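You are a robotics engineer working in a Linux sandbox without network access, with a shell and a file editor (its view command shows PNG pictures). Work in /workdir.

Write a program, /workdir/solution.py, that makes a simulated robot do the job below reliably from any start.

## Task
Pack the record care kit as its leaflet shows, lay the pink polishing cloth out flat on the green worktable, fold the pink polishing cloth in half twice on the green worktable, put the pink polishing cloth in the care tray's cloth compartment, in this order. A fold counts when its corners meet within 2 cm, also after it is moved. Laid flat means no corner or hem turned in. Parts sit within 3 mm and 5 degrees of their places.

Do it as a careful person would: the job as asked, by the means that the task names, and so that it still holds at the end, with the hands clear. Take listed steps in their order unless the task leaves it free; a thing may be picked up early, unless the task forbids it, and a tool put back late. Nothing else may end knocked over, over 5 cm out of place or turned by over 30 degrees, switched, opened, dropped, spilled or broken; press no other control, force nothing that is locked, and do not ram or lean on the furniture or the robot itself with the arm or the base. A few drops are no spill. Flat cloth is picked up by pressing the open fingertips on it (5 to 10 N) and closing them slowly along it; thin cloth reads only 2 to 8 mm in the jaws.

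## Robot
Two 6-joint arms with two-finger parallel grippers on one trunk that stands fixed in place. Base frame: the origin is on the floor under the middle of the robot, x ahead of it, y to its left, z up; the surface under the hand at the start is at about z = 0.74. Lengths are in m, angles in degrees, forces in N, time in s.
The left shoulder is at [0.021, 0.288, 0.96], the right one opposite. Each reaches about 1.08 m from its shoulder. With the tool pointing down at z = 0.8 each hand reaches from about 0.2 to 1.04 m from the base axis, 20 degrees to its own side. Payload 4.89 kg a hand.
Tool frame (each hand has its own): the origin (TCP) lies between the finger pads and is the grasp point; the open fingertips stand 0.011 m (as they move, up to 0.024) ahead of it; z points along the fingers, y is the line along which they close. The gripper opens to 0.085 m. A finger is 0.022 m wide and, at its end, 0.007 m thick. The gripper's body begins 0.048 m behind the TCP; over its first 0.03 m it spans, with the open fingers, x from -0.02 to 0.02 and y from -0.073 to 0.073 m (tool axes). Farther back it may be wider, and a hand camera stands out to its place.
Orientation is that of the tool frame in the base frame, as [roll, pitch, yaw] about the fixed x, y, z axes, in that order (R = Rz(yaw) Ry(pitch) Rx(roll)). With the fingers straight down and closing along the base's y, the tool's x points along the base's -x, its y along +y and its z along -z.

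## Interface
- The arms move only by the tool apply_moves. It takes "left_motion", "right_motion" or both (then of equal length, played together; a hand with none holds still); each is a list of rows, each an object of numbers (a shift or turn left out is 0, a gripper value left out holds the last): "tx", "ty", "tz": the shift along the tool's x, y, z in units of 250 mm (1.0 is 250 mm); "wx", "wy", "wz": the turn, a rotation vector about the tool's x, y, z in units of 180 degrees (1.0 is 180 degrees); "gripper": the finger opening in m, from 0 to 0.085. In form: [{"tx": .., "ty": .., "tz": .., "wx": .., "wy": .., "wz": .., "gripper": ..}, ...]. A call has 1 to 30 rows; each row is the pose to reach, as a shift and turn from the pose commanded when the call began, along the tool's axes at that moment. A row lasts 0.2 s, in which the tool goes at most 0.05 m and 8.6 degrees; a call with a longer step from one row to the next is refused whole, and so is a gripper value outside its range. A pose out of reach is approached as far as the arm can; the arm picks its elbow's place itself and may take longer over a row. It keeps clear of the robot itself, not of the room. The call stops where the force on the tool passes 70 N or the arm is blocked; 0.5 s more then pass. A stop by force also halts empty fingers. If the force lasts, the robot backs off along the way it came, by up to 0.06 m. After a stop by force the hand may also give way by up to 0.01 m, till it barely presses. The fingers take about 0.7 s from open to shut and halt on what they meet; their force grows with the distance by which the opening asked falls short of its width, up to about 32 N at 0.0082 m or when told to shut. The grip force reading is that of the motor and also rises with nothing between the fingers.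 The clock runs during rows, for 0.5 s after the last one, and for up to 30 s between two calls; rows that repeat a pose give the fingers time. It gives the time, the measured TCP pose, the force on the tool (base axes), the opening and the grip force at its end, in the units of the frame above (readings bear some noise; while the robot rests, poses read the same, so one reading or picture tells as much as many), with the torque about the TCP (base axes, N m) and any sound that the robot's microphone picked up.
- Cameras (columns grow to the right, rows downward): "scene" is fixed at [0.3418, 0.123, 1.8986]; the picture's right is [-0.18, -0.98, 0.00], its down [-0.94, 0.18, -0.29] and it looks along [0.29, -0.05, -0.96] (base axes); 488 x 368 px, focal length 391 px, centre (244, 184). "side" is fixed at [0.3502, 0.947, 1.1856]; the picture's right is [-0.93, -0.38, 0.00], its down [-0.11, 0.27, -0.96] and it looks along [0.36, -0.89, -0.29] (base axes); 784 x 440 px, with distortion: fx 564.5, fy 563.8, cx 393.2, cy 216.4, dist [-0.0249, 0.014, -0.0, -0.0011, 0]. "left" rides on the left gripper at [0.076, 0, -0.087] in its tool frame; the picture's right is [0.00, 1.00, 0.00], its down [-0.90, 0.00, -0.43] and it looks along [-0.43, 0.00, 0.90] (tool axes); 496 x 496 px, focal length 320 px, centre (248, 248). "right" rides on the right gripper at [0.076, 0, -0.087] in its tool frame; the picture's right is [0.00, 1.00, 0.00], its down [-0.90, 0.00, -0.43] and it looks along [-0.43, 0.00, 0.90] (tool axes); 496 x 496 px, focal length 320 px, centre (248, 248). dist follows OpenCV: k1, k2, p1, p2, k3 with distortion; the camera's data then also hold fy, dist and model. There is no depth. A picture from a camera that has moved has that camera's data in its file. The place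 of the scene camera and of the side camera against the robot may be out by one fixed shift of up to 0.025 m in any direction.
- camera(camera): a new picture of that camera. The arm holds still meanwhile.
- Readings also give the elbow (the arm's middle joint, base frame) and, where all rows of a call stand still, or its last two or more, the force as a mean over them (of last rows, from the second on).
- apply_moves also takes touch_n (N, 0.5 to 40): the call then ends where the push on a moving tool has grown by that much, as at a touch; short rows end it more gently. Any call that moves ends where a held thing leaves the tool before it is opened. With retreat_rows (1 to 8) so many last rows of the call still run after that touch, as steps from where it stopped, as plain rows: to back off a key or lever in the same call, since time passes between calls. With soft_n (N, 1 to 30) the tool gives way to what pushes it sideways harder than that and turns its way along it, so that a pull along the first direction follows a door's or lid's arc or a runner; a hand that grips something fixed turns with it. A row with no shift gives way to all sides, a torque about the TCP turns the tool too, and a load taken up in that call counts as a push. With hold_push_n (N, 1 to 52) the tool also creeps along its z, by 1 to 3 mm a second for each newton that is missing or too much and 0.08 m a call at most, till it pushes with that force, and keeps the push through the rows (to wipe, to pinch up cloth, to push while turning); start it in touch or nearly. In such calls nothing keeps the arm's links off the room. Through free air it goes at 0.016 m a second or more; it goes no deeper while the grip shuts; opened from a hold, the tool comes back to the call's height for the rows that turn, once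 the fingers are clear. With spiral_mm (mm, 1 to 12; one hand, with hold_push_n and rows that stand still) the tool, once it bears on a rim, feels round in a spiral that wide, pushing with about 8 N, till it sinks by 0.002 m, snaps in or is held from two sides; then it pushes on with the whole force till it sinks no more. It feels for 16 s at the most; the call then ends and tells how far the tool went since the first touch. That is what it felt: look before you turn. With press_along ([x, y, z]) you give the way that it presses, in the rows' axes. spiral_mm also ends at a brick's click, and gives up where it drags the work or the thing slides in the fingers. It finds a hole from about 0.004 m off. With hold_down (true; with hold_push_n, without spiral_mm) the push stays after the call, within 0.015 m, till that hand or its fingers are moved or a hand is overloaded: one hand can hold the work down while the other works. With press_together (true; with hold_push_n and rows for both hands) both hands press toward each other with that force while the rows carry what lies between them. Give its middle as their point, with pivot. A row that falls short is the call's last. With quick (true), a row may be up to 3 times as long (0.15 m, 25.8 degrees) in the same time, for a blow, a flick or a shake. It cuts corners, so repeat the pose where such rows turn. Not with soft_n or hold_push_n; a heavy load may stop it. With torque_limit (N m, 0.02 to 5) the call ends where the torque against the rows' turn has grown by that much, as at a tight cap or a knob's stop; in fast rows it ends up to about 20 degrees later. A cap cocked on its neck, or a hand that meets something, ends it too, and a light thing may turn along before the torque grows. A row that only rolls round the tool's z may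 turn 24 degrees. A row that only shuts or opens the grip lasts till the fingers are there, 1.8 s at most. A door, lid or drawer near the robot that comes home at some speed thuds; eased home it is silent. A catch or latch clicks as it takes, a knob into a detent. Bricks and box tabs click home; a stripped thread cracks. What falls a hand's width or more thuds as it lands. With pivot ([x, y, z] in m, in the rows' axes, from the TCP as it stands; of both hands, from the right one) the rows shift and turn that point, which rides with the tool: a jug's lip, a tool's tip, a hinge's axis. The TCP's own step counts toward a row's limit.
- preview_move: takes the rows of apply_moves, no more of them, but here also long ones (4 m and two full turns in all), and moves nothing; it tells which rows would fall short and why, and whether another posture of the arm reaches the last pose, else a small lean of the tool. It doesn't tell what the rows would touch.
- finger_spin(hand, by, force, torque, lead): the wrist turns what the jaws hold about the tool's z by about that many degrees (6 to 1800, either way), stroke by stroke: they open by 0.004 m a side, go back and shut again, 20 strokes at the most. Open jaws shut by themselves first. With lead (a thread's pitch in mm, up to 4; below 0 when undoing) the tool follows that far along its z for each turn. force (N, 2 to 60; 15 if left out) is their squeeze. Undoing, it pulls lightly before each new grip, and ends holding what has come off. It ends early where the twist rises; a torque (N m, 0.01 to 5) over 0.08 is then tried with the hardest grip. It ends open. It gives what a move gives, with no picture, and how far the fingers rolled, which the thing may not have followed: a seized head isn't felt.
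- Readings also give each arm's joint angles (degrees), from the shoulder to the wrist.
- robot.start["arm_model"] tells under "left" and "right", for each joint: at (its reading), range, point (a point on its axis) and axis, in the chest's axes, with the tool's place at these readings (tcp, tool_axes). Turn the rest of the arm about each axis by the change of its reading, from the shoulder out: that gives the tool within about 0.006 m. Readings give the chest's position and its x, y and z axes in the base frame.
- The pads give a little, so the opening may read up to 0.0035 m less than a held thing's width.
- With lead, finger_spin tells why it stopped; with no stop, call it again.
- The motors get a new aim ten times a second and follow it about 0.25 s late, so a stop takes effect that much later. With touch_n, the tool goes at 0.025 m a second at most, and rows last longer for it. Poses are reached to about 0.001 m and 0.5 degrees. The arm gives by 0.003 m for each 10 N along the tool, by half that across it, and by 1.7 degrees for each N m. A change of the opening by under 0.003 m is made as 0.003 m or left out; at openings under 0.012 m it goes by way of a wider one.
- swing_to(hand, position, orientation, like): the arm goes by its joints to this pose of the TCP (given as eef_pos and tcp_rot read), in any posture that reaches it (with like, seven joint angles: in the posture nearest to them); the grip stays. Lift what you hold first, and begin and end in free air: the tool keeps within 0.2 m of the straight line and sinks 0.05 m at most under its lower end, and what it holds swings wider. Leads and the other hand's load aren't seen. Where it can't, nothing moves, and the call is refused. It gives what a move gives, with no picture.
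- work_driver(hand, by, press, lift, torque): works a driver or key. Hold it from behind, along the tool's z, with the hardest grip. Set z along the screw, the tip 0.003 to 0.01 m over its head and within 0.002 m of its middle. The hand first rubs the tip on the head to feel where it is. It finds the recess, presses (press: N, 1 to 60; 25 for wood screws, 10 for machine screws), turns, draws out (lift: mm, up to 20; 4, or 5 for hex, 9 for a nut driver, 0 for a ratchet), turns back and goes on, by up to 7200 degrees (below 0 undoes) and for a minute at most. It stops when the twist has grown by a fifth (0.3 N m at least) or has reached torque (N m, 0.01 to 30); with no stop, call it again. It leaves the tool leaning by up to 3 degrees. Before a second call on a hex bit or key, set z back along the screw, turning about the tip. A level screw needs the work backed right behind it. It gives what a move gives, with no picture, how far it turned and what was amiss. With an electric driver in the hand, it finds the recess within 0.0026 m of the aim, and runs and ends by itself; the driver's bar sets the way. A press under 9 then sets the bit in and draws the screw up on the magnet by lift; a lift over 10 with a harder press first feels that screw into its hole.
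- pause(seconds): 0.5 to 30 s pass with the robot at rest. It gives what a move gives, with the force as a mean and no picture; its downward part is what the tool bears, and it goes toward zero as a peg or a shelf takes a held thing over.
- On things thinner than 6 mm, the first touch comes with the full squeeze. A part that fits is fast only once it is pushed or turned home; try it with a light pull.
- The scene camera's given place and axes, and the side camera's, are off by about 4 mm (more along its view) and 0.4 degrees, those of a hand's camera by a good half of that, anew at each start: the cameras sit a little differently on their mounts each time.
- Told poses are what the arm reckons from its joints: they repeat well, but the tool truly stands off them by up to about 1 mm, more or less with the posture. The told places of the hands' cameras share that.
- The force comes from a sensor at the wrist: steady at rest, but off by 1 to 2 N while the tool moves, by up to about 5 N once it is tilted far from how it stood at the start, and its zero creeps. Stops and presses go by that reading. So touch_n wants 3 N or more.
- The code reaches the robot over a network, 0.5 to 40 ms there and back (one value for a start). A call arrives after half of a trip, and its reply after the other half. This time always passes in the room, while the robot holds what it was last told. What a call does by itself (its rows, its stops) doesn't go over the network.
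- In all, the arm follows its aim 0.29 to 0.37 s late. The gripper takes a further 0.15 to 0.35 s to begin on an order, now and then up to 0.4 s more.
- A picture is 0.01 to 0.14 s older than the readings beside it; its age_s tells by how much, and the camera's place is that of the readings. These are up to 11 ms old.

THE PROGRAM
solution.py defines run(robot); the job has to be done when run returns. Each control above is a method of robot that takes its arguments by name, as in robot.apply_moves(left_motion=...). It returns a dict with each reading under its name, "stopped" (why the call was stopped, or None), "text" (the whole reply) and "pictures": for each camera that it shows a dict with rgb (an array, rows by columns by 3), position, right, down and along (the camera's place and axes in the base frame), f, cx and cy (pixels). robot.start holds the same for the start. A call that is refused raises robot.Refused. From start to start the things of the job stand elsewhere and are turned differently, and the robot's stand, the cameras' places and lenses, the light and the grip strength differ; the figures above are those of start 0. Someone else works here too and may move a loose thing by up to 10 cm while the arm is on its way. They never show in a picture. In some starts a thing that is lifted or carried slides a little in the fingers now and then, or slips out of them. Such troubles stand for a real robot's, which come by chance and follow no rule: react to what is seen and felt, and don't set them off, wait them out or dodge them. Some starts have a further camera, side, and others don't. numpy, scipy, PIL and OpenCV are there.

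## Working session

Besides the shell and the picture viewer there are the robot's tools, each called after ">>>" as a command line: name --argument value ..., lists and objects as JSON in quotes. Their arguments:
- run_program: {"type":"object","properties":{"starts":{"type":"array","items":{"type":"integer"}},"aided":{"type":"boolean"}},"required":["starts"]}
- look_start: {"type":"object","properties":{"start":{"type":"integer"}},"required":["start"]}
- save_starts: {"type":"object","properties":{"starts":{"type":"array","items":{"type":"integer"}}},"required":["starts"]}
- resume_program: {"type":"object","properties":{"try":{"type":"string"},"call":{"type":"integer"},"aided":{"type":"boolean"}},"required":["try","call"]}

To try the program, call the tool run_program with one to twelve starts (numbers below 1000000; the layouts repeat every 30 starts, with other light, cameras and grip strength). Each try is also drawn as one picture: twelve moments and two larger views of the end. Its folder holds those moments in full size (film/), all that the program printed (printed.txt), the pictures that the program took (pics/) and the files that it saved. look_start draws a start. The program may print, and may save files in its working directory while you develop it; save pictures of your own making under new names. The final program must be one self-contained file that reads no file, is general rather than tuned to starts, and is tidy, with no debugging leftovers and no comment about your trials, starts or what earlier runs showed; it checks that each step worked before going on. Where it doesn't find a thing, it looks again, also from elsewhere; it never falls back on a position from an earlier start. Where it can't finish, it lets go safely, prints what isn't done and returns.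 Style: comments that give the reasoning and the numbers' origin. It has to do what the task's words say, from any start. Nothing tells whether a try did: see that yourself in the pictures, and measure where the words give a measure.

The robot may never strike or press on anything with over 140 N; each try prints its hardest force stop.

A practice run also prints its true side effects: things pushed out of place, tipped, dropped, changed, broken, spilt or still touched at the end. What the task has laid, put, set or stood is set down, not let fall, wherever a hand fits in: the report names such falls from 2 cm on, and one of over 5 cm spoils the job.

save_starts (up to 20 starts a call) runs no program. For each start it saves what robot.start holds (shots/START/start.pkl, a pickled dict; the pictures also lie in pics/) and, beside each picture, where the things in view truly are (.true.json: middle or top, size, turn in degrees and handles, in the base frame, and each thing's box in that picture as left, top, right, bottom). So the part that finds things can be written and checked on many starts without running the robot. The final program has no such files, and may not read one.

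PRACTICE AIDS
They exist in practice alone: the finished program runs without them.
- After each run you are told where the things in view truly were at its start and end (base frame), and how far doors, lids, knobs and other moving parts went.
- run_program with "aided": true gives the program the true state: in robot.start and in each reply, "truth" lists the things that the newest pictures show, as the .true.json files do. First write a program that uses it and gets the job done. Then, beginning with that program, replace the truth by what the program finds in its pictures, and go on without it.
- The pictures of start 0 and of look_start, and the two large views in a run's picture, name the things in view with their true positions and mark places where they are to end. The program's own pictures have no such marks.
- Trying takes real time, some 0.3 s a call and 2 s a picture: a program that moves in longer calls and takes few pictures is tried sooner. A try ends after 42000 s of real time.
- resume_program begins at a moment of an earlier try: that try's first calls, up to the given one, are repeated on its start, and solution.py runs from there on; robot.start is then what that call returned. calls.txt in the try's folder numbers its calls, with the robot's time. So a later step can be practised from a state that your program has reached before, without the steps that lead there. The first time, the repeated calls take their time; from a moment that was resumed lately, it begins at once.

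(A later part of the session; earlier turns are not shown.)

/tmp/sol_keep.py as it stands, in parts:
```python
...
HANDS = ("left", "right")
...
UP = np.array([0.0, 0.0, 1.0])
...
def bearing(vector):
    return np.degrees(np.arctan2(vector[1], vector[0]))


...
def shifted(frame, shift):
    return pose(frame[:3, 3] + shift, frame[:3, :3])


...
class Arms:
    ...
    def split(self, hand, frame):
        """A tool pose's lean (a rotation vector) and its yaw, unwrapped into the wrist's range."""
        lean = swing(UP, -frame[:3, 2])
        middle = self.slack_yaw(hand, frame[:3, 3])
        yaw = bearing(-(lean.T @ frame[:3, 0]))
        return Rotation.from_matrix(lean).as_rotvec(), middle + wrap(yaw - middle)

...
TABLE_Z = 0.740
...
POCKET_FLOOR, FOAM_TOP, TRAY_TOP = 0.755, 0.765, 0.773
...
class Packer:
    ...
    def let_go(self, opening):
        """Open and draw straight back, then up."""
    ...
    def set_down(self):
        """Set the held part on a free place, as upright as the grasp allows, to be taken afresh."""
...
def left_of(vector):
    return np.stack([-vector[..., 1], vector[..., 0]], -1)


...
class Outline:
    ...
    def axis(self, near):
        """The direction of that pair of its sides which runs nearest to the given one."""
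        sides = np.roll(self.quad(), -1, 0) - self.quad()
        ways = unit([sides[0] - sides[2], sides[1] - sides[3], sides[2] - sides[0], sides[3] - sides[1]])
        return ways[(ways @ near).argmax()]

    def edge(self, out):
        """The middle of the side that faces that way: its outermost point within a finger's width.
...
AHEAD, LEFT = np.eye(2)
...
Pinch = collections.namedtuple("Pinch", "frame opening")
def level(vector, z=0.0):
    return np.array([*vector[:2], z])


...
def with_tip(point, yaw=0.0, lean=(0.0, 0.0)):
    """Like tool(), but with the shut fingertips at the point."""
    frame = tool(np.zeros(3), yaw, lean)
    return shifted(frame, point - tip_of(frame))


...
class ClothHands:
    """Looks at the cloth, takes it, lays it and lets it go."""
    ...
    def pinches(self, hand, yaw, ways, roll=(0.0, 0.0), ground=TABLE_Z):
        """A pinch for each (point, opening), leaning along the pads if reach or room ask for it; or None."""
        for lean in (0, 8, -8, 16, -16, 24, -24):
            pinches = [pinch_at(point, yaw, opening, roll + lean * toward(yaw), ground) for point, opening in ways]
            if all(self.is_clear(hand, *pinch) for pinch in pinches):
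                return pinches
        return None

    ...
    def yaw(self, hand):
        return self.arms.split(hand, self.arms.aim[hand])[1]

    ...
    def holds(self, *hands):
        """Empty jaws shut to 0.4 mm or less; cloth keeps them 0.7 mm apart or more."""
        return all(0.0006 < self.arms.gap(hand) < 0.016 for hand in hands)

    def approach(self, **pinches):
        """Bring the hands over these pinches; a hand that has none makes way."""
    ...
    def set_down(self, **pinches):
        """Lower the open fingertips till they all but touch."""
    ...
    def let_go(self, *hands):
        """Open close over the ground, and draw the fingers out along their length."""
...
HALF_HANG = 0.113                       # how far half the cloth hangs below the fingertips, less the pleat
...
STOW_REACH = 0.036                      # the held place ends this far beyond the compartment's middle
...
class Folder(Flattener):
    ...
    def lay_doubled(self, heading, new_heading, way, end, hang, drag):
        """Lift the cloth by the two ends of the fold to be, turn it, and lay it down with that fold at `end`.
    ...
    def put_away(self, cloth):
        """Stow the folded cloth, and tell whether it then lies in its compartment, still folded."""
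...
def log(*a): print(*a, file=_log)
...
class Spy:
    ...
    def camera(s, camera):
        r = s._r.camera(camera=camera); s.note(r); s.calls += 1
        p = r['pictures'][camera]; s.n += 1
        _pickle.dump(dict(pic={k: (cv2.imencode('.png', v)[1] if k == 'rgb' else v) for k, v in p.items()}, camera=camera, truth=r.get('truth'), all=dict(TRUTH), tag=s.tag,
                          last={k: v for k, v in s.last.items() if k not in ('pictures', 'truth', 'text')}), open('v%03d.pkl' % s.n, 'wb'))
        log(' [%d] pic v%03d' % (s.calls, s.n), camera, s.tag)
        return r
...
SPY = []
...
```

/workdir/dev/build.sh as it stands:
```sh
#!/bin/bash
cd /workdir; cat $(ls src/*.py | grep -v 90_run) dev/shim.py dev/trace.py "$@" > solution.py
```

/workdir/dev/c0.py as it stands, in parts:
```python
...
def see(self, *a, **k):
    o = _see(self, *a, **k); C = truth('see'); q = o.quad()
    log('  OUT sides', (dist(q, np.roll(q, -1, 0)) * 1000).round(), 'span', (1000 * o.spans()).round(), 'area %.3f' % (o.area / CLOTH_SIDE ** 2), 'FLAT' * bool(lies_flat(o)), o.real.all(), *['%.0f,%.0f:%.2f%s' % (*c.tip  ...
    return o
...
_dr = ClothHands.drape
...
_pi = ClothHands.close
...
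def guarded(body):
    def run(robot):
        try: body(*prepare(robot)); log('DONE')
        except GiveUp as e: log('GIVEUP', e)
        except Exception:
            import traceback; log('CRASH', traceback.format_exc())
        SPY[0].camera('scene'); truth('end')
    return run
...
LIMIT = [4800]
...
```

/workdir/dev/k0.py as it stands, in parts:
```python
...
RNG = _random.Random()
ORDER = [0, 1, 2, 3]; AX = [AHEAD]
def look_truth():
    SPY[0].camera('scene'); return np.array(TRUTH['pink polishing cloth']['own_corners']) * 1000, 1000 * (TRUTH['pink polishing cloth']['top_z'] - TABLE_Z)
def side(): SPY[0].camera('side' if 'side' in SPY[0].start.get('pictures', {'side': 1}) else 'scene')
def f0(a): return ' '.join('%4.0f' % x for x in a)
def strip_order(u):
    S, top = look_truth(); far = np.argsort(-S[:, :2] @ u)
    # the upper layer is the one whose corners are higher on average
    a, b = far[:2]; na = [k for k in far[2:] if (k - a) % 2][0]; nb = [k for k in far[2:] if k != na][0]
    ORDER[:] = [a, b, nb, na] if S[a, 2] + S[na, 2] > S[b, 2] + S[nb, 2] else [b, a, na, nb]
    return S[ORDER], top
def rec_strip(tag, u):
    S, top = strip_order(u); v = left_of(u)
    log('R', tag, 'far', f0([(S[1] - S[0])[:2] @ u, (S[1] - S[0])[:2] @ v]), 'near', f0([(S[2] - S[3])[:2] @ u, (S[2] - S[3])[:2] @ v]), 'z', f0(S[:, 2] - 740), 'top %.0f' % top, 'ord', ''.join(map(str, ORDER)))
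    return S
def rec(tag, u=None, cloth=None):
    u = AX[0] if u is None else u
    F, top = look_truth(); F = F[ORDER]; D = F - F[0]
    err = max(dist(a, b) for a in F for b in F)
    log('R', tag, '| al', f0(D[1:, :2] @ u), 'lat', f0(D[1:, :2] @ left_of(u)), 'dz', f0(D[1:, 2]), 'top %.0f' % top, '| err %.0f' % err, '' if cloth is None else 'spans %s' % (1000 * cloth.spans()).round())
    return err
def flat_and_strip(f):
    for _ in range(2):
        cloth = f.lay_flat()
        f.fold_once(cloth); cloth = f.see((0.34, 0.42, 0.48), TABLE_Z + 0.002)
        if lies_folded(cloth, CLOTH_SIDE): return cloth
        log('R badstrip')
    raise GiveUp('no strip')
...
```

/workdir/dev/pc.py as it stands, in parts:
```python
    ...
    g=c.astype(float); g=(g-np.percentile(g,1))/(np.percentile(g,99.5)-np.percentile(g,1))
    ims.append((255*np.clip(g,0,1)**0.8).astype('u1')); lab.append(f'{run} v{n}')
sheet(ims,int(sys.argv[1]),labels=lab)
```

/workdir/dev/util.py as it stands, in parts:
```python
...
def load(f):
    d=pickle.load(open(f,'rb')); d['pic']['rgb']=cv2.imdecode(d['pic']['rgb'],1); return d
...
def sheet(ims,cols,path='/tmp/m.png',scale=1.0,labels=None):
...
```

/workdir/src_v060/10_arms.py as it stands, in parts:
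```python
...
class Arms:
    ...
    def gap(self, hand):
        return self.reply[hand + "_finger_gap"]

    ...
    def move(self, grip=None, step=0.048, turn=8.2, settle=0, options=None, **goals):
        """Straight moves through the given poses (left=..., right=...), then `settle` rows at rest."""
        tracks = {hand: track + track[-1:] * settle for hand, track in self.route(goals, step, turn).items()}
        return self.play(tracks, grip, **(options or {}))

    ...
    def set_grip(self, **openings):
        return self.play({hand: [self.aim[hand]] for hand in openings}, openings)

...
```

```bash
cd /workdir; grep -n -A40 '^R strip' runs/066_start421/log.txt | cut -c1-190 | head -60; cat dev/tv.py; sed -n 1,60p dev/shim.py
```

```text
171:R strip far    1    2 near   -0   -1 z    3    1    2    7 top 10 ord 1230
172- [131] pic v032 scene fold_twice
173- [132] pic v033 scene fold_twice
174- [133] apply 13 {'quick': True} real 4/451 t 224.8  ('l', [0.5694, 0.3274, 0.9233], [-179.8, -0.3, 105.1], [-0.9, 0.0, -0.4], 0.0217) ('r', [0.5965, 0.064, 0.9217], [-179.9, 5.0, -75.1],
175- [134] apply 3 {'quick': True} real 1/452 t 226.1  ('l', [0.5689, 0.2472, 0.8634], [-179.9, 0.1, 105.1], [-0.3, -0.1, 0.0], 0.0357) ('r', [0.5962, 0.1447, 0.8621], [-180.0, 5.0, -75.1], 
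176- [135] apply 4  real 2/454 t 228.4  ('l', [0.5692, 0.2463, 0.7932], [180.0, 0.1, 105.1], [0.1, 0.4, 0.1], 0.0357) ('r', [0.5967, 0.1443, 0.7923], [-179.9, 5.0, -75.1], [0.4, 0.5, 0.0], 0
177- [136] apply 4  real 4/459 t 229.9  ('l', [0.569, 0.2468, 0.7663], [180.0, 0.1, 105.1], [-0.8, 1.1, 1.6], 0.0357) ('r', [0.5964, 0.1442, 0.7657], [-179.9, 5.0, -75.1], [0.3, 1.0, 0.6], 0
178- [137] apply 3  real 7/466 t 231.1  ('l', [0.569, 0.2467, 0.7656], [180.0, 0.1, 105.1], [-2.3, 1.5, 8.2], 0.0361) ('r', [0.5964, 0.1441, 0.7631], [-179.9, 5.0, -75.1], [-0.6, 0.4, 3.7], 
179- [138] apply 3  real 8/473 t 232.4  ('l', [0.5691, 0.2467, 0.7655], [180.0, 0.1, 105.1], [-2.6, 1.5, 10.4], 0.0361) ('r', [0.5965, 0.1442, 0.7629], [-179.9, 5.0, -75.1], [-1.7, -0.4, 8.4
180- [139] apply 11  real 87/561 t 241.2  ('l', [0.5694, 0.2467, 0.7668], [-179.9, 0.0, 105.1], [0.1, -1.1, 9.7], 0.0046) ('r', [0.5971, 0.1445, 0.7658], [-179.6, 5.1, -75.0], [-0.3, -0.7, 9
181- [140] apply 2  real 6/567 t 242.3  ('l', [0.5689, 0.2467, 0.7764], [-179.7, 0.0, 105.1], [-0.7, -0.1, -0.5], 0.0046) ('r', [0.5971, 0.1448, 0.7755], [-179.9, 5.1, -75.0], [-0.3, 0.8, -0
182- [141] pic v034 scene fold_twice
183- [142] pic v035 left fold_twice
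184-R P 0 o36 F10 d18 w1.0 first0 delta 1 gap 4.6 4.2 gath   16   16   17   17
185- [143] apply 1  real 5/573 t 243.2  ('l', [0.5694, 0.2466, 0.7692], [-179.8, 0.0, 105.1], [-0.8, -0.2, 0.6], 0.0046) ('r', [0.597, 0.1445, 0.7696], [-179.9, 5.1, -75.0], [0.6, 0.1, 0.5],
186- [144] apply 7 {'hold_push_n': 4.0} real 13/586 t 245.8  ('l', [0.5694, 0.2466, 0.7616], [-179.8, 0.0, 105.1], [-1.5, -0.2, 3.6], 0.06) ('r', [0.5973, 0.1452, 0.7604], [-179.9, 5.1, -75.
187- [145] apply 2  real 2/588 t 246.8  ('l', [0.5692, 0.2466, 0.7903], [-179.7, 0.0, 105.1], [-0.5, -0.4, -0.8], 0.0597) ('r', [0.5973, 0.1452, 0.7896], [-179.8, 5.1, -75.0], [-0.1, 1.6, -0
188- [146] pic v036 scene fold_twice
189- [147] apply 3  real 1/590 t 248.1  ('l', [0.5689, 0.2466, 0.8897], [-179.8, 0.0, 105.1], [-0.7, 0.1, -1.1], 0.0597) ('r', [0.5965, 0.1449, 0.8894], [-179.8, 5.1, -75.0], [0.7, 0.5, -0.6
190- [148] apply 7 {'quick': True} real 2/591 t 250.2  ('l', [0.4197, 0.6198, 1.02], [-179.9, 0.2, 179.7], [-1.2, 0.4, -0.4], 0.0597)
191- [149] apply 13 {'quick': True} real 3/594 t 253.4  ('r', [0.5603, 0.1581, 0.979], [179.9, -12.1, 65.1], [0.0, 0.2, 0.5], 0.0851)
192- [150] pic v037 right fold_twice
193-CLOTH see 444,233,7 689,290,3 690,293,1 444,232,2 open 0.52 top 7 d 252 4 253 5 x 253 252
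194-  OUT sides [128. 255. 129. 256.] span [132. 259.] area 0.507  True 723,170:0.76- 689,292:0.71*2 473,108:0.66- 441,233:0.62*0
195- [151] apply 13 {'quick': True} real 3/597 t 256.7  ('l', [0.5679, 0.3385, 0.9205], [179.7, -0.1, 104.7], [-1.0, 0.4, -0.5], 0.0597) ('r', [0.5968, 0.0653, 0.9216], [180.0, 5.1, -75.2], 
196- [152] apply 3 {'quick': True} real 1/598 t 257.9  ('l', [0.5673, 0.2591, 0.8606], [-179.9, -0.2, 104.7], [-0.3, 0.1, -0.6], 0.0475) ('r', [0.5965, 0.1458, 0.8621], [179.9, 5.1, -75.2], 
197- [153] apply 4  real 1/600 t 259.4  ('r', [0.5967, 0.1453, 0.7924], [180.0, 5.1, -75.2], [0.0, 0.9, 0.3], 0.0471)
198- [154] apply 4  real 2/601 t 260.8  ('r', [0.5968, 0.1454, 0.7654], [179.9, 5.1, -75.2], [-0.3, 0.6, 0.4], 0.0471)
199- [155] apply 3  real 4/605 t 262.1  ('r', [0.5973, 0.1457, 0.7632], [180.0, 5.1, -75.2], [-1.5, -0.7, 8.6], 0.0475)
200- [156] apply 3  real 4/609 t 263.3  ('r', [0.5978, 0.1459, 0.763], [179.9, 5.1, -75.2], [-2.2, -1.4, 14.6], 0.0483)
201- [157] apply 3  real 5/613 t 264.6  ('r', [0.5977, 0.1458, 0.763], [179.9, 5.1, -75.3], [-2.0, -0.3, 17.0], 0.0483)
202- [158] apply 11  real 23/636 t 269.0  ('r', [0.5981, 0.1463, 0.7659], [-179.6, 4.9, -75.2], [-3.0, -0.1, 17.8], 0.003)
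203- [159] apply 2  real 6/641 t 270.1  ('r', [0.5981, 0.1463, 0.7755], [-179.6, 4.9, -75.2], [-0.6, 1.0, 0.3], 0.0027)
204- [160] apply 2  real 6/647 t 271.1  ('r', [0.5982, 0.1462, 0.7889], [-179.7, 4.9, -75.2], [-0.5, 0.5, -0.6], 0.0027)
205- [161] pic v038 left fold_twice
206- [162] apply 4  real 7/655 t 272.6  ('l', [0.5681, 0.2594, 0.7911], [-179.9, -0.2, 104.7], [-0.8, 0.4, 0.0], 0.0475)
207- [163] apply 4  real 8/663 t 274.0  ('l', [0.5677, 0.2587, 0.7644], [179.9, 0.2, 104.7], [-0.6, -0.5, 1.3], 0.0475)
208- [164] apply 3  real 7/670 t 275.3  ('l', [0.5685, 0.2587, 0.7632], [-179.9, 0.4, 104.6], [-3.8, 1.6, 23.2], 0.049)
209- [165] apply 3  real 7/676 t 276.5  ('l', [0.5687, 0.2588, 0.763], [-179.8, 0.6, 104.6], [-4.1, -0.3, 28.1], 0.0498)
210- [166] apply 11  real 38/715 t 282.6  ('l', [0.569, 0.2576, 0.7664], [179.7, 0.7, 104.6], [1.9, -3.4, 13.0], 0.0042)
211- [167] apply 2  real 7/721 t 283.6  ('l', [0.569, 0.257, 0.776], [179.7, 0.7, 104.5], [0.5, -1.9, 0.0], 0.0042)
"""tv.py cols RUN:n ... : straightened top views (x up, y left) with the true corners marked"""
import sys,os; from util import *
ims=[];lab=[]
for a in sys.argv[2:]:
    run,ns=a.split(':')
    for n in ns.split(','):
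        d=load(f'/workdir/runs/{run}/v{int(n):03d}.pkl'); p=d['pic']; im=p['rgb']
        L=open(f'/workdir/runs/{run}/log.txt').read().split('\n'); i=[k for k,l in enumerate(L) if f'pic v{int(n):03d}' in l][0]
        l=next(l for l in L[i:] if l.startswith('CLOTH')); C=np.array([[float(x) for x in w.split(',')] for w in l.split()[2:6]])/1000
        r,g,b=np.moveaxis(im.astype(float)+10,-1,0); m=(r>1.3*g)&(b>.95*g)&(r>1.15*b); m=cv2.morphologyEx(m.astype('u1'),cv2.MORPH_OPEN,np.ones((9,9))); y,x=np.nonzero(m)
        ray=p['along']+(np.median(x)-p['cx'])/p['f']*np.array(p['right'])+(np.median(y)-p['cy'])/p['f']*np.array(p['down']); z0=.745+.015*(C[:,2].min()>.012); c=p['position']+ray*(z0-p['position'][2])/ray[2]
        S=float(os.environ.get('SPAN',.22)); u=(np.arange(390)-195)*S/390; P=np.dstack([c[0]-u[:,None]+0*u,c[1]-u[None]+0*u[:,None],np.full((390,390),z0)])-p['position']; z=P@p['along']
        o=cv2.remap(im,(p['cx']+p['f']*(P@p['right'])/z).astype('f4'),(p['cy']+p['f']*(P@p['down'])/z).astype('f4'),cv2.INTER_CUBIC); o=(255*np.clip((o/255.-.12)*1.45,0,1)).astype('u1').copy()
        for k,q in enumerate(C):
            xy=(int(195-(q[1]-c[1])*390/S),int(195-(q[0]-c[0])*390/S)); cv2.circle(o,xy,2,[(255,255,0),(0,255,255),(0,0,255),(0,0,0)][k],-1)
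        ims.append(o); lab.append(f'{run[4:]} v{n}')
sheet(ims,int(sys.argv[1]),labels=lab)

# ---- development shim (not part of the final program)
import time as _time, pickle as _pickle, os as _os
np.set_printoptions(precision=4, suppress=True, linewidth=220)
_log = open('log.txt', 'w', buffering=1)
def log(*a): print(*a, file=_log)
TRUTH = {}
class Spy:
    """Wraps the robot: logs calls, keeps the truth, saves pictures with their data."""
    def __init__(s, robot):
        s._r = robot; s.Refused = robot.Refused; s.n = 0; s.t0 = _time.time(); s.tag = ''
        s.start = dict(robot.start); s.note(robot.start); s.last = s.start; s.calls = 0
        if 'left_eef_pos' not in s.start:
            s.start.update(robot.pause(seconds=0.5))
        if 'arm_model' not in s.start:
            s.start['arm_model'] = {'left': {'point': [[0.06, 0.42, 0]]}, 'right': {'point': [[0.06, -0.42, 0]]}}
        s.meta = []
    def note(s, r):
        for t in r.get('truth', []) or []: TRUTH[t['name']] = t
    def camera(s, camera):
        r = s._r.camera(camera=camera); s.note(r); s.calls += 1
        p = r['pictures'][camera]; s.n += 1
        _pickle.dump(dict(pic={k: (cv2.imencode('.png', v)[1] if k == 'rgb' else v) for k, v in p.items()}, camera=camera, truth=r.get('truth'), all=dict(TRUTH), tag=s.tag,
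                          last={k: v for k, v in s.last.items() if k not in ('pictures', 'truth', 'text')}), open('v%03d.pkl' % s.n, 'wb'))
        log(' [%d] pic v%03d' % (s.calls, s.n), camera, s.tag)
        return r
    def preview_move(s, **kw):
        r = s._r.preview_move(**kw); s.calls += 1
        if any('fall short' in k for k in r): log(' [%d] preview' % s.calls, r['text'].replace('\n', ' | ')[:300])
        return r
    def __getattr__(s, name):
        f = getattr(s._r, name)
        def call(**kw):
            t0 = _time.time(); r = f(**kw); s.last = r; s.calls += 1
            hs = [h for h in HANDS if h + '_motion' in kw] or HANDS
            n = len(kw.get(hs[0] + '_motion', []))
            log(' [%d]' % s.calls, name[:5], n, {k: v for k, v in kw.items() if 'motion' not in k} or '', 'real %.0f/%.0f' % (_time.time() - t0, _time.time() - s.t0), 't', r.get('time'), r['stopped'] or '',
                *[(h[0], r[h + '_eef_pos'], r[h + '_tcp_rot'], r[h + '_ft_force'], r[h + '_finger_gap']) for h in hs],
                *[l for l in r['text'].split('\n') if not l.startswith(('time', 'left', 'right', 'chest', 'truth'))])
            return r
        return call
```

```bash
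cd /workdir/dev; for r in 421 94 96 126 140 351 110 913; do echo "== $r"; grep -E '^R (P|spoilt|hang|free)|pic v... (left|right) fold_twice' ../runs/066_start$r/log.txt | cut -c1-80 | sed 's/.*pic //; s/ fold_twice//' | tr '\n' ';'; echo; done; cat util.py | head -40
```

```text
== 421
v035 left;R P 0 o36 F10 d18 w1.0 first0 delta 1 gap 4.6 4.2 gath   16   16   17   17;v037 right;v038 left;v040 left;R P 1 o48 F28 d6 w0.5 first22 delta 1 gap 4.2 2.7 gath   35   31   39   33;v042 right;R spoilt;
== 94
v031 left;v033 left;R P 0 o42 F28 d18 w1.0 first10 delta 3 gap 6.0 3.3 gath   15   15   18   19;v035 right;v036 left;v038 left;R P 1 o48 F28 d12 w0.5 first22 delta 2 gap 3.9 3.3 gath   33   22   24   32;v040 right;R spoilt;
== 96
v036 left;R P 0 o54 F28 d18 w1.0 first0 delta 2 gap 5.2 3.6 gath   19   18   25   38;v038 right;v040 left;R P 1 o36 F10 d6 w0.5 first0 delta -3 gap 3.2 3.6 gath   12   11   12    9;v042 right;v043 left;v045 left;R P 2 o42 F10 d12 w0.5 first10 delta 0 gap 5.6 3.6 gath   12   13   23   22;v047 right;R spoilt;
== 126
v035 left;R P 0 o42 F28 d6 w1.0 first0 delta -5 gap 2.8 3.1 gath   20   18   18   18;v037 right;v038 left;v040 left;R P 1 o36 F28 d12 w1.0 first10 delta -5 gap 2.8 3.1 gath   20    6    9   20;v042 right;v043 left;v045 left;R P 2 o36 F17 d12 w1.0 first10 delta -6 gap 3.9 3.1 gath   14   16   23   22;v047 right;v048 left;v050 left;R P 3 o42 F28 d12 w0.5 first10 delta -6 gap 3.9 3.1 gath   10   12   26   28;v052 right;v054 left;R P 4 o36 F10 d18 w1.0 first0 delta -7 gap 2.5 2.8 gath   16   10    9    6;v056 right;v057 left;v059 left;R P 5 o54 F17 d18 w1.0 first10 delta -7 gap 10.9 2.8 gath   16   16   20   20;v061 left;R hang | al    7  -32   -9 lat  -59  -55   10 dz  -23  -22   14 top 152 | err 80;v063 left;v065 right;R free | al   23   35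  -28 lat  -64  -54   21 dz   14    0    1 top 33 | err 99 ;
== 140
v031 left;v033 left;R P 0 o54 F10 d6 w0.5 first10 delta -5 gap 11.2 3.6 gath   20   17   21   28;v035 right;v036 left;v038 left;R P 1 o42 F10 d12 w0.5 first22 delta -7 gap 4.3 6.0 gath   16   17   24   27;v040 right;v041 left;v043 left;R P 2 o48 F28 d6 w0.5 first10 delta -8 gap 4.3 3.2 gath   15   14   25   29;v045 right;v046 left;v048 left;R P 3 o54 F17 d12 w1.0 first22 delta -7 gap 11.6 2.8 gath   18   17   19   21;v050 right;R spoilt;
== 351
v034 left;v036 left;R P 0 o36 F10 d18 w1.0 first10 delta -3 gap 2.5 3.2 gath   18   15   11   15;v038 right;v039 left;v041 left;R P 1 o54 F28 d18 w0.5 first22 delta -3 gap 5.3 3.2 gath   32   32   26   31;v043 right;R spoilt;
== 110
v031 left;v033 left;R P 0 o36 F10 d18 w0.5 first10 delta -4 gap 3.2 3.2 gath   18   14   21   21;v035 right;R spoilt;
== 913
v029 left;R P 0 o36 F28 d18 w0.5 first0 delta -11 gap 1.5 2.8 gath   19    2    7   15;v031 right;R spoilt;
import pickle,glob,sys,numpy as np,cv2
def load(f):
    d=pickle.load(open(f,'rb')); d['pic']['rgb']=cv2.imdecode(d['pic']['rgb'],1); return d
def views(run): return [load(f) for f in sorted(glob.glob(f'/workdir/runs/{run}/v*.pkl'))]
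def sheet(ims,cols,path='/tmp/m.png',scale=1.0,labels=None):
    h=max(i.shape[0] for i in ims); w=max(i.shape[1] for i in ims); rows=-(-len(ims)//cols)
    out=np.zeros((rows*h,cols*w,3),'u1')
    for k,i in enumerate(ims):
        i=np.ascontiguousarray(i if i.ndim==3 else np.dstack([i]*3)).astype('u1').copy()
        if labels: cv2.putText(i,str(labels[k]),(3,13),0,.45,(255,255,0),1)
        out[k//cols*h:k//cols*h+i.shape[0],k%cols*w:k%cols*w+i.shape[1]]=i
    if scale!=1: out=cv2.resize(out,None,fx=scale,fy=scale,interpolation=cv2.INTER_AREA if scale<1 else cv2.INTER_CUBIC)
    cv2.imwrite(path,out[...,::-1])
```

```bash
cd /workdir/dev; cat > raw.py <<'E'
"""raw.py cols RUN:n,n ... : raw pictures (CROP=x0,y0,x1,y1 SC=scale)"""
import sys,os; from util import *
ims=[];lab=[]; c=[int(x) for x in os.environ.get('CROP','0,0,784,496').split(',')]
for a in sys.argv[2:]:
    run,ns=a.split(':')
    for n in ns.split(','):
        im=load(f'/workdir/runs/{run.replace("_","_start") if "start" not in run else run}/v{int(n):03d}.pkl')['pic']['rgb'][c[1]:c[3],c[0]:c[2]]
        s=float(os.environ.get('SC',1)); ims.append(cv2.resize(im,None,fx=s,fy=s,interpolation=cv2.INTER_CUBIC if s>1 else cv2.INTER_AREA)); lab.append(f'{run} v{n}')
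sheet(ims,int(sys.argv[1]),labels=lab)
E
SC=0.75 python raw.py 4 066_421:35,38,40,42 066_126:35,38,40,45 066_126:59,61,63,65
```

```text
(no output)
```

View /tmp/m.png

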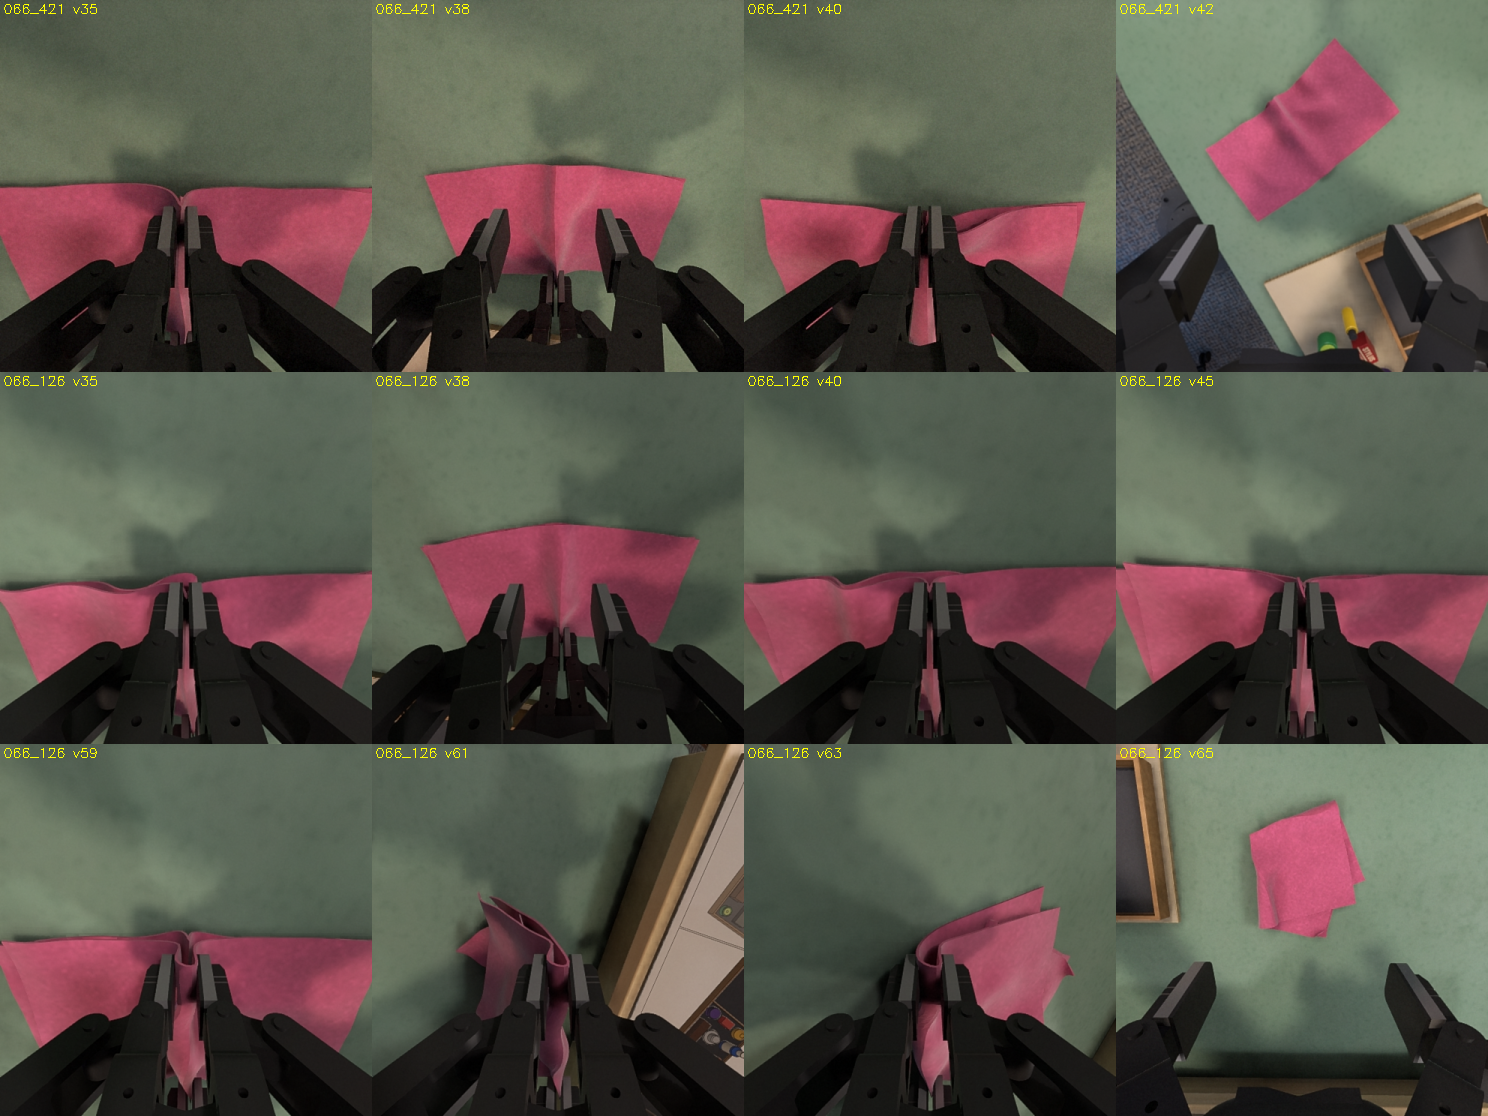

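```bash
cd /workdir/dev; cat d2.py; python d2.py 058 059 060 061 063 064 065 2>&1 | cut -c1-170 | head -80
```

```text
import re,glob,sys,numpy as np
def C(l): return np.array([[float(x) for x in w.split(',')] for w in l.split()[2:6]])
rows=[]
for d in sorted(sum((glob.glob(f'/workdir/runs/{p}_*') for p in sys.argv[1:]),[])):
    L=open(d+'/log.txt').read().split('\n')
    for i,l in enumerate(L):
        if not l.startswith('> fold_twice'): continue
        S=C([x for x in L[:i] if x.startswith('CLOTH')][-1]); j=next((k for k in range(i+1,len(L)) if L[k].startswith('< fold_twice')),None)
        if j is None: continue
        seg=L[i:j]; P=[x for x in seg if 'PINCH' in x]; 
        if not P: continue
        m=re.findall(r'[lr] (-?\d+),(-?\d+) g(\d+) lean(\d+) -> ([\d.]+)',P[0])
        if len(m)<2: continue
        pl,pr=[np.array([float(a),float(b)]) for a,b,*_ in m]; out=(pl-pr)/np.linalg.norm(pl-pr); u=np.array([out[1],-out[0]])
        if u[0]<0: u=-u
        far=np.argsort(-S[:,:2]@u); a,b=far[:2]; na=[k for k in far[2:] if (k-a)%2][0]; nb=[k for k in far[2:] if k!=na][0]
        O=[a,b,nb,na] if S[a,2]+S[na,2]>S[b,2]+S[nb,2] else [b,a,na,nb]
        S=S[O]; T=[C(x)[O] for x in seg if x.startswith('CLOTH taken')]; H=[C(x)[O] for x in seg if x.startswith('CLOTH hanging')]
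        F=next((C(x)[O] for x in L[j:] if x.startswith('CLOTH see')),None)
        if not T or not H or F is None: continue
        mt=((S[0]+S[3])[:2]/2-pl)@u; ml=((S[1]+S[2])[:2]/2-pl)@u; ot=((S[0]+S[3])[:2]/2-pl)@out; ol=((S[1]+S[2])[:2]/2-pl)@out
        g=[abs((S[k,:2]-pl)@u)-abs((T[0][k,:2]-pl)@u) for k in range(4)]
        err=max(np.linalg.norm(p-q) for p in F for q in F)
        print(d[14:].replace('_start',':').ljust(8),'g'+m[0][2],m[0][4],m[1][4],'n%d'%len(P),'mid top %3.0f low %3.0f'%(mt,ml),'hem %3.0f %3.0f'%(ot,ol),'gath',*['%3.0f'%x for x in g],'dz',*['%4.0f'%x for x in H[0][1:,2]-H[0][0,2]],'err %3.0f'%err)
058:242  g58 3.2 3.6 n1 mid top  -1 low  -2 hem   3  -0 gath  23  19  30  32 dz   -7  -11   -4 err  21
058:247  g67 3.8 4.5 n1 mid top  -1 low  -6 hem   2   2 gath  30  20  27  33 dz  -18  -26   -9 err  27
058:271  g58 3.6 3.6 n1 mid top  -3 low  -4 hem   5   3 gath  31  31  17  23 dz   -3  -35  -16 err  35
058:277  g58 3.1 3.1 n1 mid top  -0 low  -3 hem   4   2 gath  33  31  25  25 dz   -3  -40  -35 err  25
058:301  g58 3.2 2.8 n1 mid top  -2 low  -4 hem   4   1 gath  31  29  17  21 dz   -5  -32  -19 err  33
058:307  g59 4.3 3.2 n1 mid top   1 low  -1 hem   2   2 gath  18  16  22  35 dz   -6   -7   11 err  24
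058:331  g66 4.0 4.0 n1 mid top  -0 low  -2 hem   1  -0 gath  31  32  35  39 dz   -5  -32   -6 err  43
058:361  g66 3.6 4.8 n1 mid top  -3 low  -5 hem   3   1 gath  31  29  23  36 dz   -4  -32   -6 err  46
058:733  g66 3.6 3.6 n1 mid top  -2 low -11 hem   3   0 gath  31  24  21  34 dz   -2  -30   -7 err  43
058:763  g58 4.0 3.5 n1 mid top   2 low  -4 hem   5   3 gath  20  17  24  30 dz   -1   -8   13 err  29
058:793  g66 4.1 3.6 n1 mid top   1 low  -6 hem   4   4 gath  33  20  26  31 dz  -16  -26  -10 err  28
058:823  g58 3.1 4.3 n1 mid top   1 low  -8 hem   4   2 gath  17  14  23  35 dz  -18  -23    4 err  35
059:391  g50 3.5 2.4 n1 mid top  -0 low  -2 hem   4   2 gath  15  13  19  22 dz  -14  -15   -8 err  18
059:51   g54 2.4 4.5 n1 mid top   2 low  -2 hem   3   2 gath  17  14  16  16 dz  -26  -26  -10 err  89
059:64   g53 2.7 4.7 n1 mid top   0 low   2 hem   3   4 gath  17  17  13  16 dz  -27  -27   -8 err  44
059:66   g50 6.0 4.0 n1 mid top  -0 low  -0 hem   3   4 gath  16  16  16  16 dz  -10  -11   -7 err  12
059:80   g54 3.2 2.9 n1 mid top  -1 low  -4 hem   4   1 gath  16  15  22  22 dz   -2  -10  -10 err  11
059:853  g50 2.3 3.2 n1 mid top   0 low  -9 hem   3   1 gath  16  11  15  21 dz  -20  -20    1 err  85
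059:93   g53 3.8 2.8 n1 mid top  -2 low  -4 hem   4   3 gath  32  31  16  19 dz   -7  -40  -16 err  40
060:110  g48 2.8 3.5 n2 mid top  -1 low  -5 hem   3   2 gath  16  11  22  22 dz  -28  -28   -2 err  96
060:123  g47 2.9 2.9 n2 mid top   1 low  -2 hem   3   1 gath  18   3   6  20 dz  -26  -59  -41 err  61
060:124  g48 4.0 3.2 n1 mid top   2 low  -5 hem   3   1 gath  19  15  17  18 dz   -6  -10    0 err  17
060:126  g47 5.9 3.1 n1 mid top   1 low   0 hem   4   3 gath  17  16  16  16 dz  -13  -15  -12 err   9
060:140  g47 2.4 3.2 n2 mid top   0 low  -6 hem   3   2 gath  20  10  21  23 dz  -17  -30  -28 err  20
060:351  g47 3.2 2.7 n1 mid top  -0 low  -3 hem   5   3 gath  16  12  19  21 dz  -13  -15  -10 err  21
060:421  g48 4.2 4.2 n1 mid top  -1 low  -2 hem   3   1 gath  17  17  19  20 dz   -5   -7   -2 err  12
060:451  g47 3.2 2.7 n1 mid top  -1 low  -2 hem   2  -2 gath  17  15  21  22 dz  -13  -14   -8 err  33
060:883  g47 3.1 2.7 n1 mid top   1 low  -7 hem   5   3 gath  17  13  19  20 dz   -9  -13   -6 err  20
060:913  g48 2.8 3.2 n2 mid top   0 low  -9 hem   4   1 gath  16   3  10  20 dz  -33  -35  -13 err  61
060:94   g48 2.7 2.7 n2 mid top  -2 low   1 hem   3   3 gath  18  19  17  20 dz  -23  -20  -11 err  27
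060:96   g47 3.2 2.8 n1 mid top  -4 low   0 hem   3   3 gath  13  12  19  20 dz  -35  -14  -19 err  50
```

```bash
cd /workdir; cat > dev/k4.py <<'E'
LIMIT[0] = 800
EDGE_PINCHES = ((0.006, 0.040), (0.012, 0.050)); STOW_REACH = 0.043
OVER_THE_RIM = OVER_THE_RIM[:-1] + ((STOW_REACH, POCKET_FLOOR + 0.006),)
def moved(tag, S, u, out):
    T = look_truth()[0][ORDER]; SPY[0].camera('left')
    log('R', tag, 'out', f0((T - S)[:, :2] @ out), 'al', f0((T - S)[:, :2] @ u), 'gaps %.1f %.1f' % tuple(1000 * F_[0].arms.gap(h) for h in HANDS))
F_ = []
def finish_fold(f, heading, way, drag):
    def dr(self, *a, **k):
        if not SPY[0].tag.startswith('fold_twice'): return _dr(self, *a, **k)
        side(); SPY[0].camera('left'); rec('hang'); x = _dr(self, *a, **k); SPY[0].camera('left'); rec('laid'); return x
    ClothHands.drape = dr
    f.lay_doubled(heading, heading, way, f.spot + 0.075 * way, HALF_HANG, drag=drag); f.let_go(*HANDS)
    cloth = f.see((0.34, 0.42), TABLE_Z + 0.004)
    if rec('free', cloth=cloth) < 30:
        ok = f.put_away(cloth); rec('stowed %s' % ok)
def peel(f, cloth):
    out = cloth.axis(LEFT); u = AX[0] = -left_of(out); heading, way = bearing(out), left_of(out); F_[:] = [f]
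    S = strip_order(u)[0]
    v = RNG.choice([0.036, 0.050]); opening = RNG.choice([0.034, 0.042]); pull = RNG.choice([0.018, 0.028]); up = RNG.choice([0.012, 0.024]); overlap = RNG.choice([0.008, 0.012]); drag = RNG.choice([0.06, 0.11])
    log('R peel v%.0f o%.0f pull%.0f up%.0f over%.0f drag%.0f' % tuple(1000 * np.array([v, opening, pull, up, overlap, drag])))
    top = cloth.edge(-out) + v * out; hem = cloth.edge(out) + (0.011 - overlap) * out; fold = cloth.edge(-out) + 0.009 * out
    first = f.pinches('right', heading, [(top, opening)], -3 * out)[0]
    left = f.pinches('left', heading - 180, [(hem, 0.044)])[0]; right = f.pinches('right', heading, [(fold, 0.047)], -5 * out)[0]
    f.approach(left=Pinch(shifted(left.frame, level(0.05 * out)), left.opening), right=first)
    SPY[0].camera('left')
    f.set_down(right=first); _pi(f, ['right']); moved('pinched', S, u, out)
    f.arms.move(step=0.012, settle=1, right=[with_tip(level(top, TABLE_Z + up), f.yaw('right'), -6 * out), with_tip(level(top - pull * out, TABLE_Z + up), f.yaw('right'), -14 * out)])
    moved('pulled', S, u, out)
    f.arms.move(left=shifted(left.frame, 0.06 * UP)); SPY[0].camera('left')
    log('R down', f.set_down(left=left)); SPY[0].camera('left'); _pi(f, ['left']); moved('left', S, u, out)
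    if not f.holds('left'): f.let_go(*HANDS); return
    f.arms.move(step=0.012, right=with_tip(level(top - overlap * out, TABLE_Z + 0.010), f.yaw('right'), -14 * out))
    f.arms.set_grip(right=0.030); moved('back', S, u, out)
    f.arms.move(right=[shifted(f.arms.aim['right'], 0.025 * UP), shifted(right.frame, 0.035 * UP)])
    log('R down', f.set_down(right=right)); _pi(f, ['right'], firmly=True); moved('right', S, u, out)
    if f.holds(*HANDS): finish_fold(f, heading, way, drag)
    else: f.let_go(*HANDS)
def body(r, f):
    cloth = flat_and_strip(f); SPY[0].tag = 'fold_twice'
    u = -left_of(cloth.axis(LEFT)); rec_strip('strip', u)
    peel(f, cloth)
run = guarded(body)
E
dev/build.sh dev/c0.py dev/k0.py dev/k4.py; cat dev/mock2.py | head -50; sed -n '/^class Arms/,$p' src/10_arms.py
```

```text
"""Dry run of the cloth code on drawn pictures: python dev/mock2.py [start]"""
import sys,os,runpy,numpy as np,cv2
sys.path.insert(0,'/workdir/dev'); from mock import *
n=int(sys.argv[1]) if len(sys.argv)>1 else 0; r=Robot(n); T={t['name']:t for t in r.truth}; os.makedirs('/tmp/mock',exist_ok=True); os.chdir('/tmp/mock')
G=runpy.run_path('/workdir/solution.py'); G=G['run'].__globals__
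tx,ty=T['green worktable']['top'][:2]; C=np.array(T['pink polishing cloth']['own_corners'])[:,:2]
d=G['unit'](C[2]-C[3]); l=G['left_of'](d); a=C[3]; b=C[2]
shape=[np.array([a,a+.07*d-.0*l-.05*l, (a+b)/2-.04*l, b-.05*d-.05*l, b, b-.05*d+.05*l,(a+b)/2+.16*l,a+.05*d+.07*l])]
def cam(s,camera):
    p=dict(s.start['pictures'].get(camera,s.start['pictures']['scene']))
    if camera in s.p:
        R=s.R[camera]; p.update(position=s.p[camera]+R@[.076,0,-.087],right=R[:,1],down=R@[-.903,0,-.43],along=R@[-.43,0,.903])
        V=G['View'](p); im=np.zeros((496,496,3),'u1')+90
        P=V.on_plane(np.dstack(np.meshgrid(np.arange(496),np.arange(496))),.74)
        im[(P[...,0]>tx-.32)&(P[...,0]<tx+.27)&(abs(P[...,1]-ty)<.70)]=(117,136,114); im[(P[...,0]>tx-.29)&(P[...,0]<tx+.06)&(abs(P[...,1]-ty)<.2)]=(168,148,123)
        cv2.fillPoly(im,[V.project(np.insert(shape[0],2,.759 if shape[0][:,1].mean()<ty+.2 else .742,axis=1)).clip(-3000,3000).round().astype('i4')],(135,60,80)); p['rgb']=im
    return dict(pictures={camera:p},truth=s.truth,stopped=None,text='')
Robot.camera=cam
def ts(self): self.packed=list(G["KIT"]); self.tray=G['pose']([*T['record care tray']['centre'][:2],0],G['spin'](G['UP'],T['record care tray']['yaw']))
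G['Bench'].take_stock=ts; G['Bench'].track_tray=lambda s,*a: True
sq=np.array([[-1,-1],[1,-1],[1,1],[-1,1.]])
def after(cls,name,f):
    g=getattr(cls,name)
    def h(self,*a,**k): x=g(self,*a,**k); shape[0]=f(self,*a); return x
    setattr(cls,name,h)
def pulled(s,c,*a):
    a=s.landing; d=G['unit'](C[2]-a); l=G['left_of'](d); b=a+.25*d
    return np.array([a,a+.05*d-.05*l,b-.05*d-.05*l,b,b-.05*d+.05*l,(a+b)/2+.16*l,a+.05*d+.05*l])
F=G['Folder']; R=lambda a:G['spin'](G['UP'],a)[:2,:2].T; W=[0]
def wiped(s,*a): W[0]+=1; return s.spot+sq*([.118,.122] if W[0]<4 else .128)
after(F,'pull',pulled); after(F,'smooth',wiped); after(F,'spread',wiped); after(F,'fold_once',lambda s,*a:s.place+(sq*[.128,.064])@R(15)); after(F,'stow',lambda s,*a:s.place+sq*.064); after(F,'fold_twice',lambda s,*a:s.place+sq*.064@R(15))
ST=[]; MS=[]; HD=[1]; pl=G['Arms'].play
def play(self,tracks,*a,**k):
    for h,t in tracks.items():
        m=max(self.stretch(h,f) for f in t); ST.append(round(m,3))
        if m>.99: G['log']('OVERSTRETCH',h,m)
    if G['SPY'][0].tag.startswith('fold_twice'):
        from scipy.spatial import cKDTree
        n=len(next(iter(tracks.values()))); gr=(a[0] if a else k.get('grip')) or {}
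        for i in range(n):
            P=[G['apply'](tracks[h][i] if h in tracks else self.aim[h],G['hand_points'](round(max(self.gap(h),gr[h] if isinstance(gr.get(h),float) else 0),3))) for h in ('left','right')]
            HD.append(cKDTree(P[0]).query(P[1])[0].min()); MS.extend(round(self.stretch(h,t[i]),2) for h,t in tracks.items())
        G['log']('HD',round(min(HD[-n:]),3))
    return pl(self,tracks,*a,**k)
G['Arms'].play=play
os.environ['NOPACK']='1'; G['run'](r); print(n,'sim time',round(r.t),'max stretch',max(ST))
print('min stretch',min(MS),'least hand distance',round(min(HD),3))
class Arms:
    """Moves the hands through base-frame poses. Rows count from the last commanded pose, so that is kept."""

    def __init__(self, robot):
        self.robot = robot
        self.reply = robot.start
        self.axis = {hand: np.array(robot.start["arm_model"][hand]["point"][0][:2]) for hand in HANDS}
        self.aim = {hand: self.pose(hand) for hand in HANDS}

    def pose(self, hand):
        rotation = Rotation.from_euler("xyz", self.reply[hand + "_tcp_rot"], degrees=True)
        return pose(self.reply[hand + "_eef_pos"], rotation.as_matrix())

    def gap(self, hand):
        return self.reply[hand + "_finger_gap"]

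    def force(self, hand):
        return np.array(self.reply[hand + "_ft_force"])

    def slack_yaw(self, hand, position):
        """The yaw at which the wrist's last joint is in the middle of its range there."""
        reach = np.asarray(position)[:2] - self.axis[hand]
        beside = np.degrees(np.arcsin(min(WRIST_OFFSET / np.linalg.norm(reach), 0.9)))
        return bearing(reach) + (beside if hand == "left" else -beside)

    def stretch(self, hand, frame):
        """The share of their joint length that upper arm and forearm have to span for this tool pose."""
        wrist = apply(frame, [0, 0, -WRIST_TO_TCP])
        radius = np.sqrt(max(dist(wrist[:2], self.axis[hand]) ** 2 - WRIST_OFFSET ** 2, 0))
        # The link before the wrist lies in the arm's plane, square to the tool.
        link = WRIST_LINK * unit([-frame[2, 2], frame[:2, 2] @ toward(self.slack_yaw(hand, wrist))])
        return dist([radius, wrist[2] - SHOULDER_Z], link) / ARM_LENGTH

    def split(self, hand, frame):
        """A tool pose's lean (a rotation vector) and its yaw, unwrapped into the wrist's range."""
        lean = swing(UP, -frame[:3, 2])
        middle = self.slack_yaw(hand, frame[:3, 3])
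        yaw = bearing(-(lean.T @ frame[:3, 0]))
        return Rotation.from_matrix(lean).as_rotvec(), middle + wrap(yaw - middle)

    def wrist_allows(self, hand, frame):
        return abs(self.split(hand, frame)[1] - self.slack_yaw(hand, frame[:3, 3])) < WRIST_RANGE

    def rows_needed(self, hand, start, goal, step, turn):
        (lean_a, yaw_a), (lean_b, yaw_b) = self.split(hand, start), self.split(hand, goal)
        sweep = np.degrees(dist(lean_a, lean_b)), abs(yaw_b - yaw_a)
        angle = np.hypot(*sweep) + 0.4 * min(sweep)
        return max(1, int(np.ceil(max(dist(start[:3, 3], goal[:3, 3]) / step, angle / turn))))

    def line(self, hand, start, goal, count):
        """Poses on the straight way to the goal; the yaw goes round the way that the wrist can."""
        (lean_a, yaw_a), (lean_b, yaw_b) = self.split(hand, start), self.split(hand, goal)
        return [pose(start[:3, 3] + s * (goal[:3, 3] - start[:3, 3]),
                     Rotation.from_rotvec(lean_a + s * (lean_b - lean_a)).as_matrix()
                     @ spin(UP, yaw_a + s * (yaw_b - yaw_a)) @ DOWN)
                for s in np.arange(1, count + 1) / count]

    def route(self, goals, step=0.048, turn=8.2):
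        """For each hand, poses through its list of goals; both hands reach each goal together."""
        goals = {hand: way if isinstance(way, list) else [way] for hand, way in goals.items()}
        tracks = {hand: [self.aim[hand]] for hand in goals}
        for leg in zip(*goals.values()):
            count = max(self.rows_needed(hand, tracks[hand][-1], goal, step, turn)
                        for hand, goal in zip(goals, leg))
            for hand, goal in zip(goals, leg):
                tracks[hand] += self.line(hand, tracks[hand][-1], goal, count)
        return {hand: track[1:] for hand, track in tracks.items()}

    def rows(self, hand, track, openings=None):
        rows = []
        for index, frame in enumerate(track):
            change = inverse(self.aim[hand]) @ frame
            values = [*change[:3, 3] / 0.25, *Rotation.from_matrix(change[:3, :3]).as_rotvec() / np.pi]
            rows.append(dict(zip(("tx", "ty", "tz", "wx", "wy", "wz"), map(float, values))))
            if openings is not None and openings[index] is not None:
                rows[-1]["gripper"] = float(np.clip(openings[index], 0.0, WIDE_OPEN))
        return rows

    def play(self, tracks, grip=None, sprung=False, **options):
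        """Run the tracks, a pose a row, and tell whether they were run to their end.

        grip gives a hand's opening: one value for all rows, or a list with one for each.
        With sprung the hands are meant to bear on something, and stay short of their poses.
        """
        count = len(next(iter(tracks.values())))
        openings = {hand: value if isinstance(value, list) else [value] * count
                    for hand, value in (grip or {}).items()}
        for first in range(0, count, 30):
            chunk = slice(first, first + 30)
            motions = {hand + "_motion": self.rows(hand, track[chunk], openings.get(hand, [None] * count)[chunk])
                       for hand, track in tracks.items()}
            self.reply = self.robot.apply_moves(**motions, **options)
            goals = {hand: track[chunk][-1] for hand, track in tracks.items()}
            if sprung and not self.reply["stopped"]:
                self.aim.update(goals)
                continue
            # A row that falls short ends the call without notice, so the poses are compared.
            arrived = not self.reply["stopped"] and all(
                dist(self.pose(hand)[:3, 3], goal[:3, 3]) < 0.006 and turn_between(self.pose(hand), goal) < 3
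                for hand, goal in goals.items())
            # The commanded pose is never told. Readings scatter round it by 0.5 mm, so after a plain
            # move it is put halfway between goal and reading, and errors die away instead of adding up.
            for hand, goal in goals.items():
                plain = arrived and "hold_push_n" not in options
                self.aim[hand] = self.line(hand, goal, self.pose(hand), 2)[0] if plain else self.pose(hand)
            if not arrived:
                return False
        return True

    def move(self, grip=None, step=0.048, turn=8.2, settle=0, options=None, **goals):
        """Straight moves through the given poses (left=..., right=...), then `settle` rows at rest."""
        tracks = {hand: track + track[-1:] * settle for hand, track in self.route(goals, step, turn).items()}
        return self.play(tracks, grip, **(options or {}))

    def travel(self, grip=None, **goals):
        """A brisk move through free air, with a row at rest so that a picture can follow."""
        return self.move(grip, step=0.075, turn=20.0, settle=1, options={"quick": True}, **goals)

    def set_grip(self, **openings):
        return self.play({hand: [self.aim[hand]] for hand in openings}, openings)

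    def can_reach(self, **goals):
        """Whether the hands would get through these poses, by the robot's own preview."""
        tracks = self.route(goals, step=0.25, turn=60.0)
        reply = self.robot.preview_move(**{hand + "_motion": self.rows(hand, track)
                                           for hand, track in tracks.items()})
        return not any("fall short" in key for key in reply)
```

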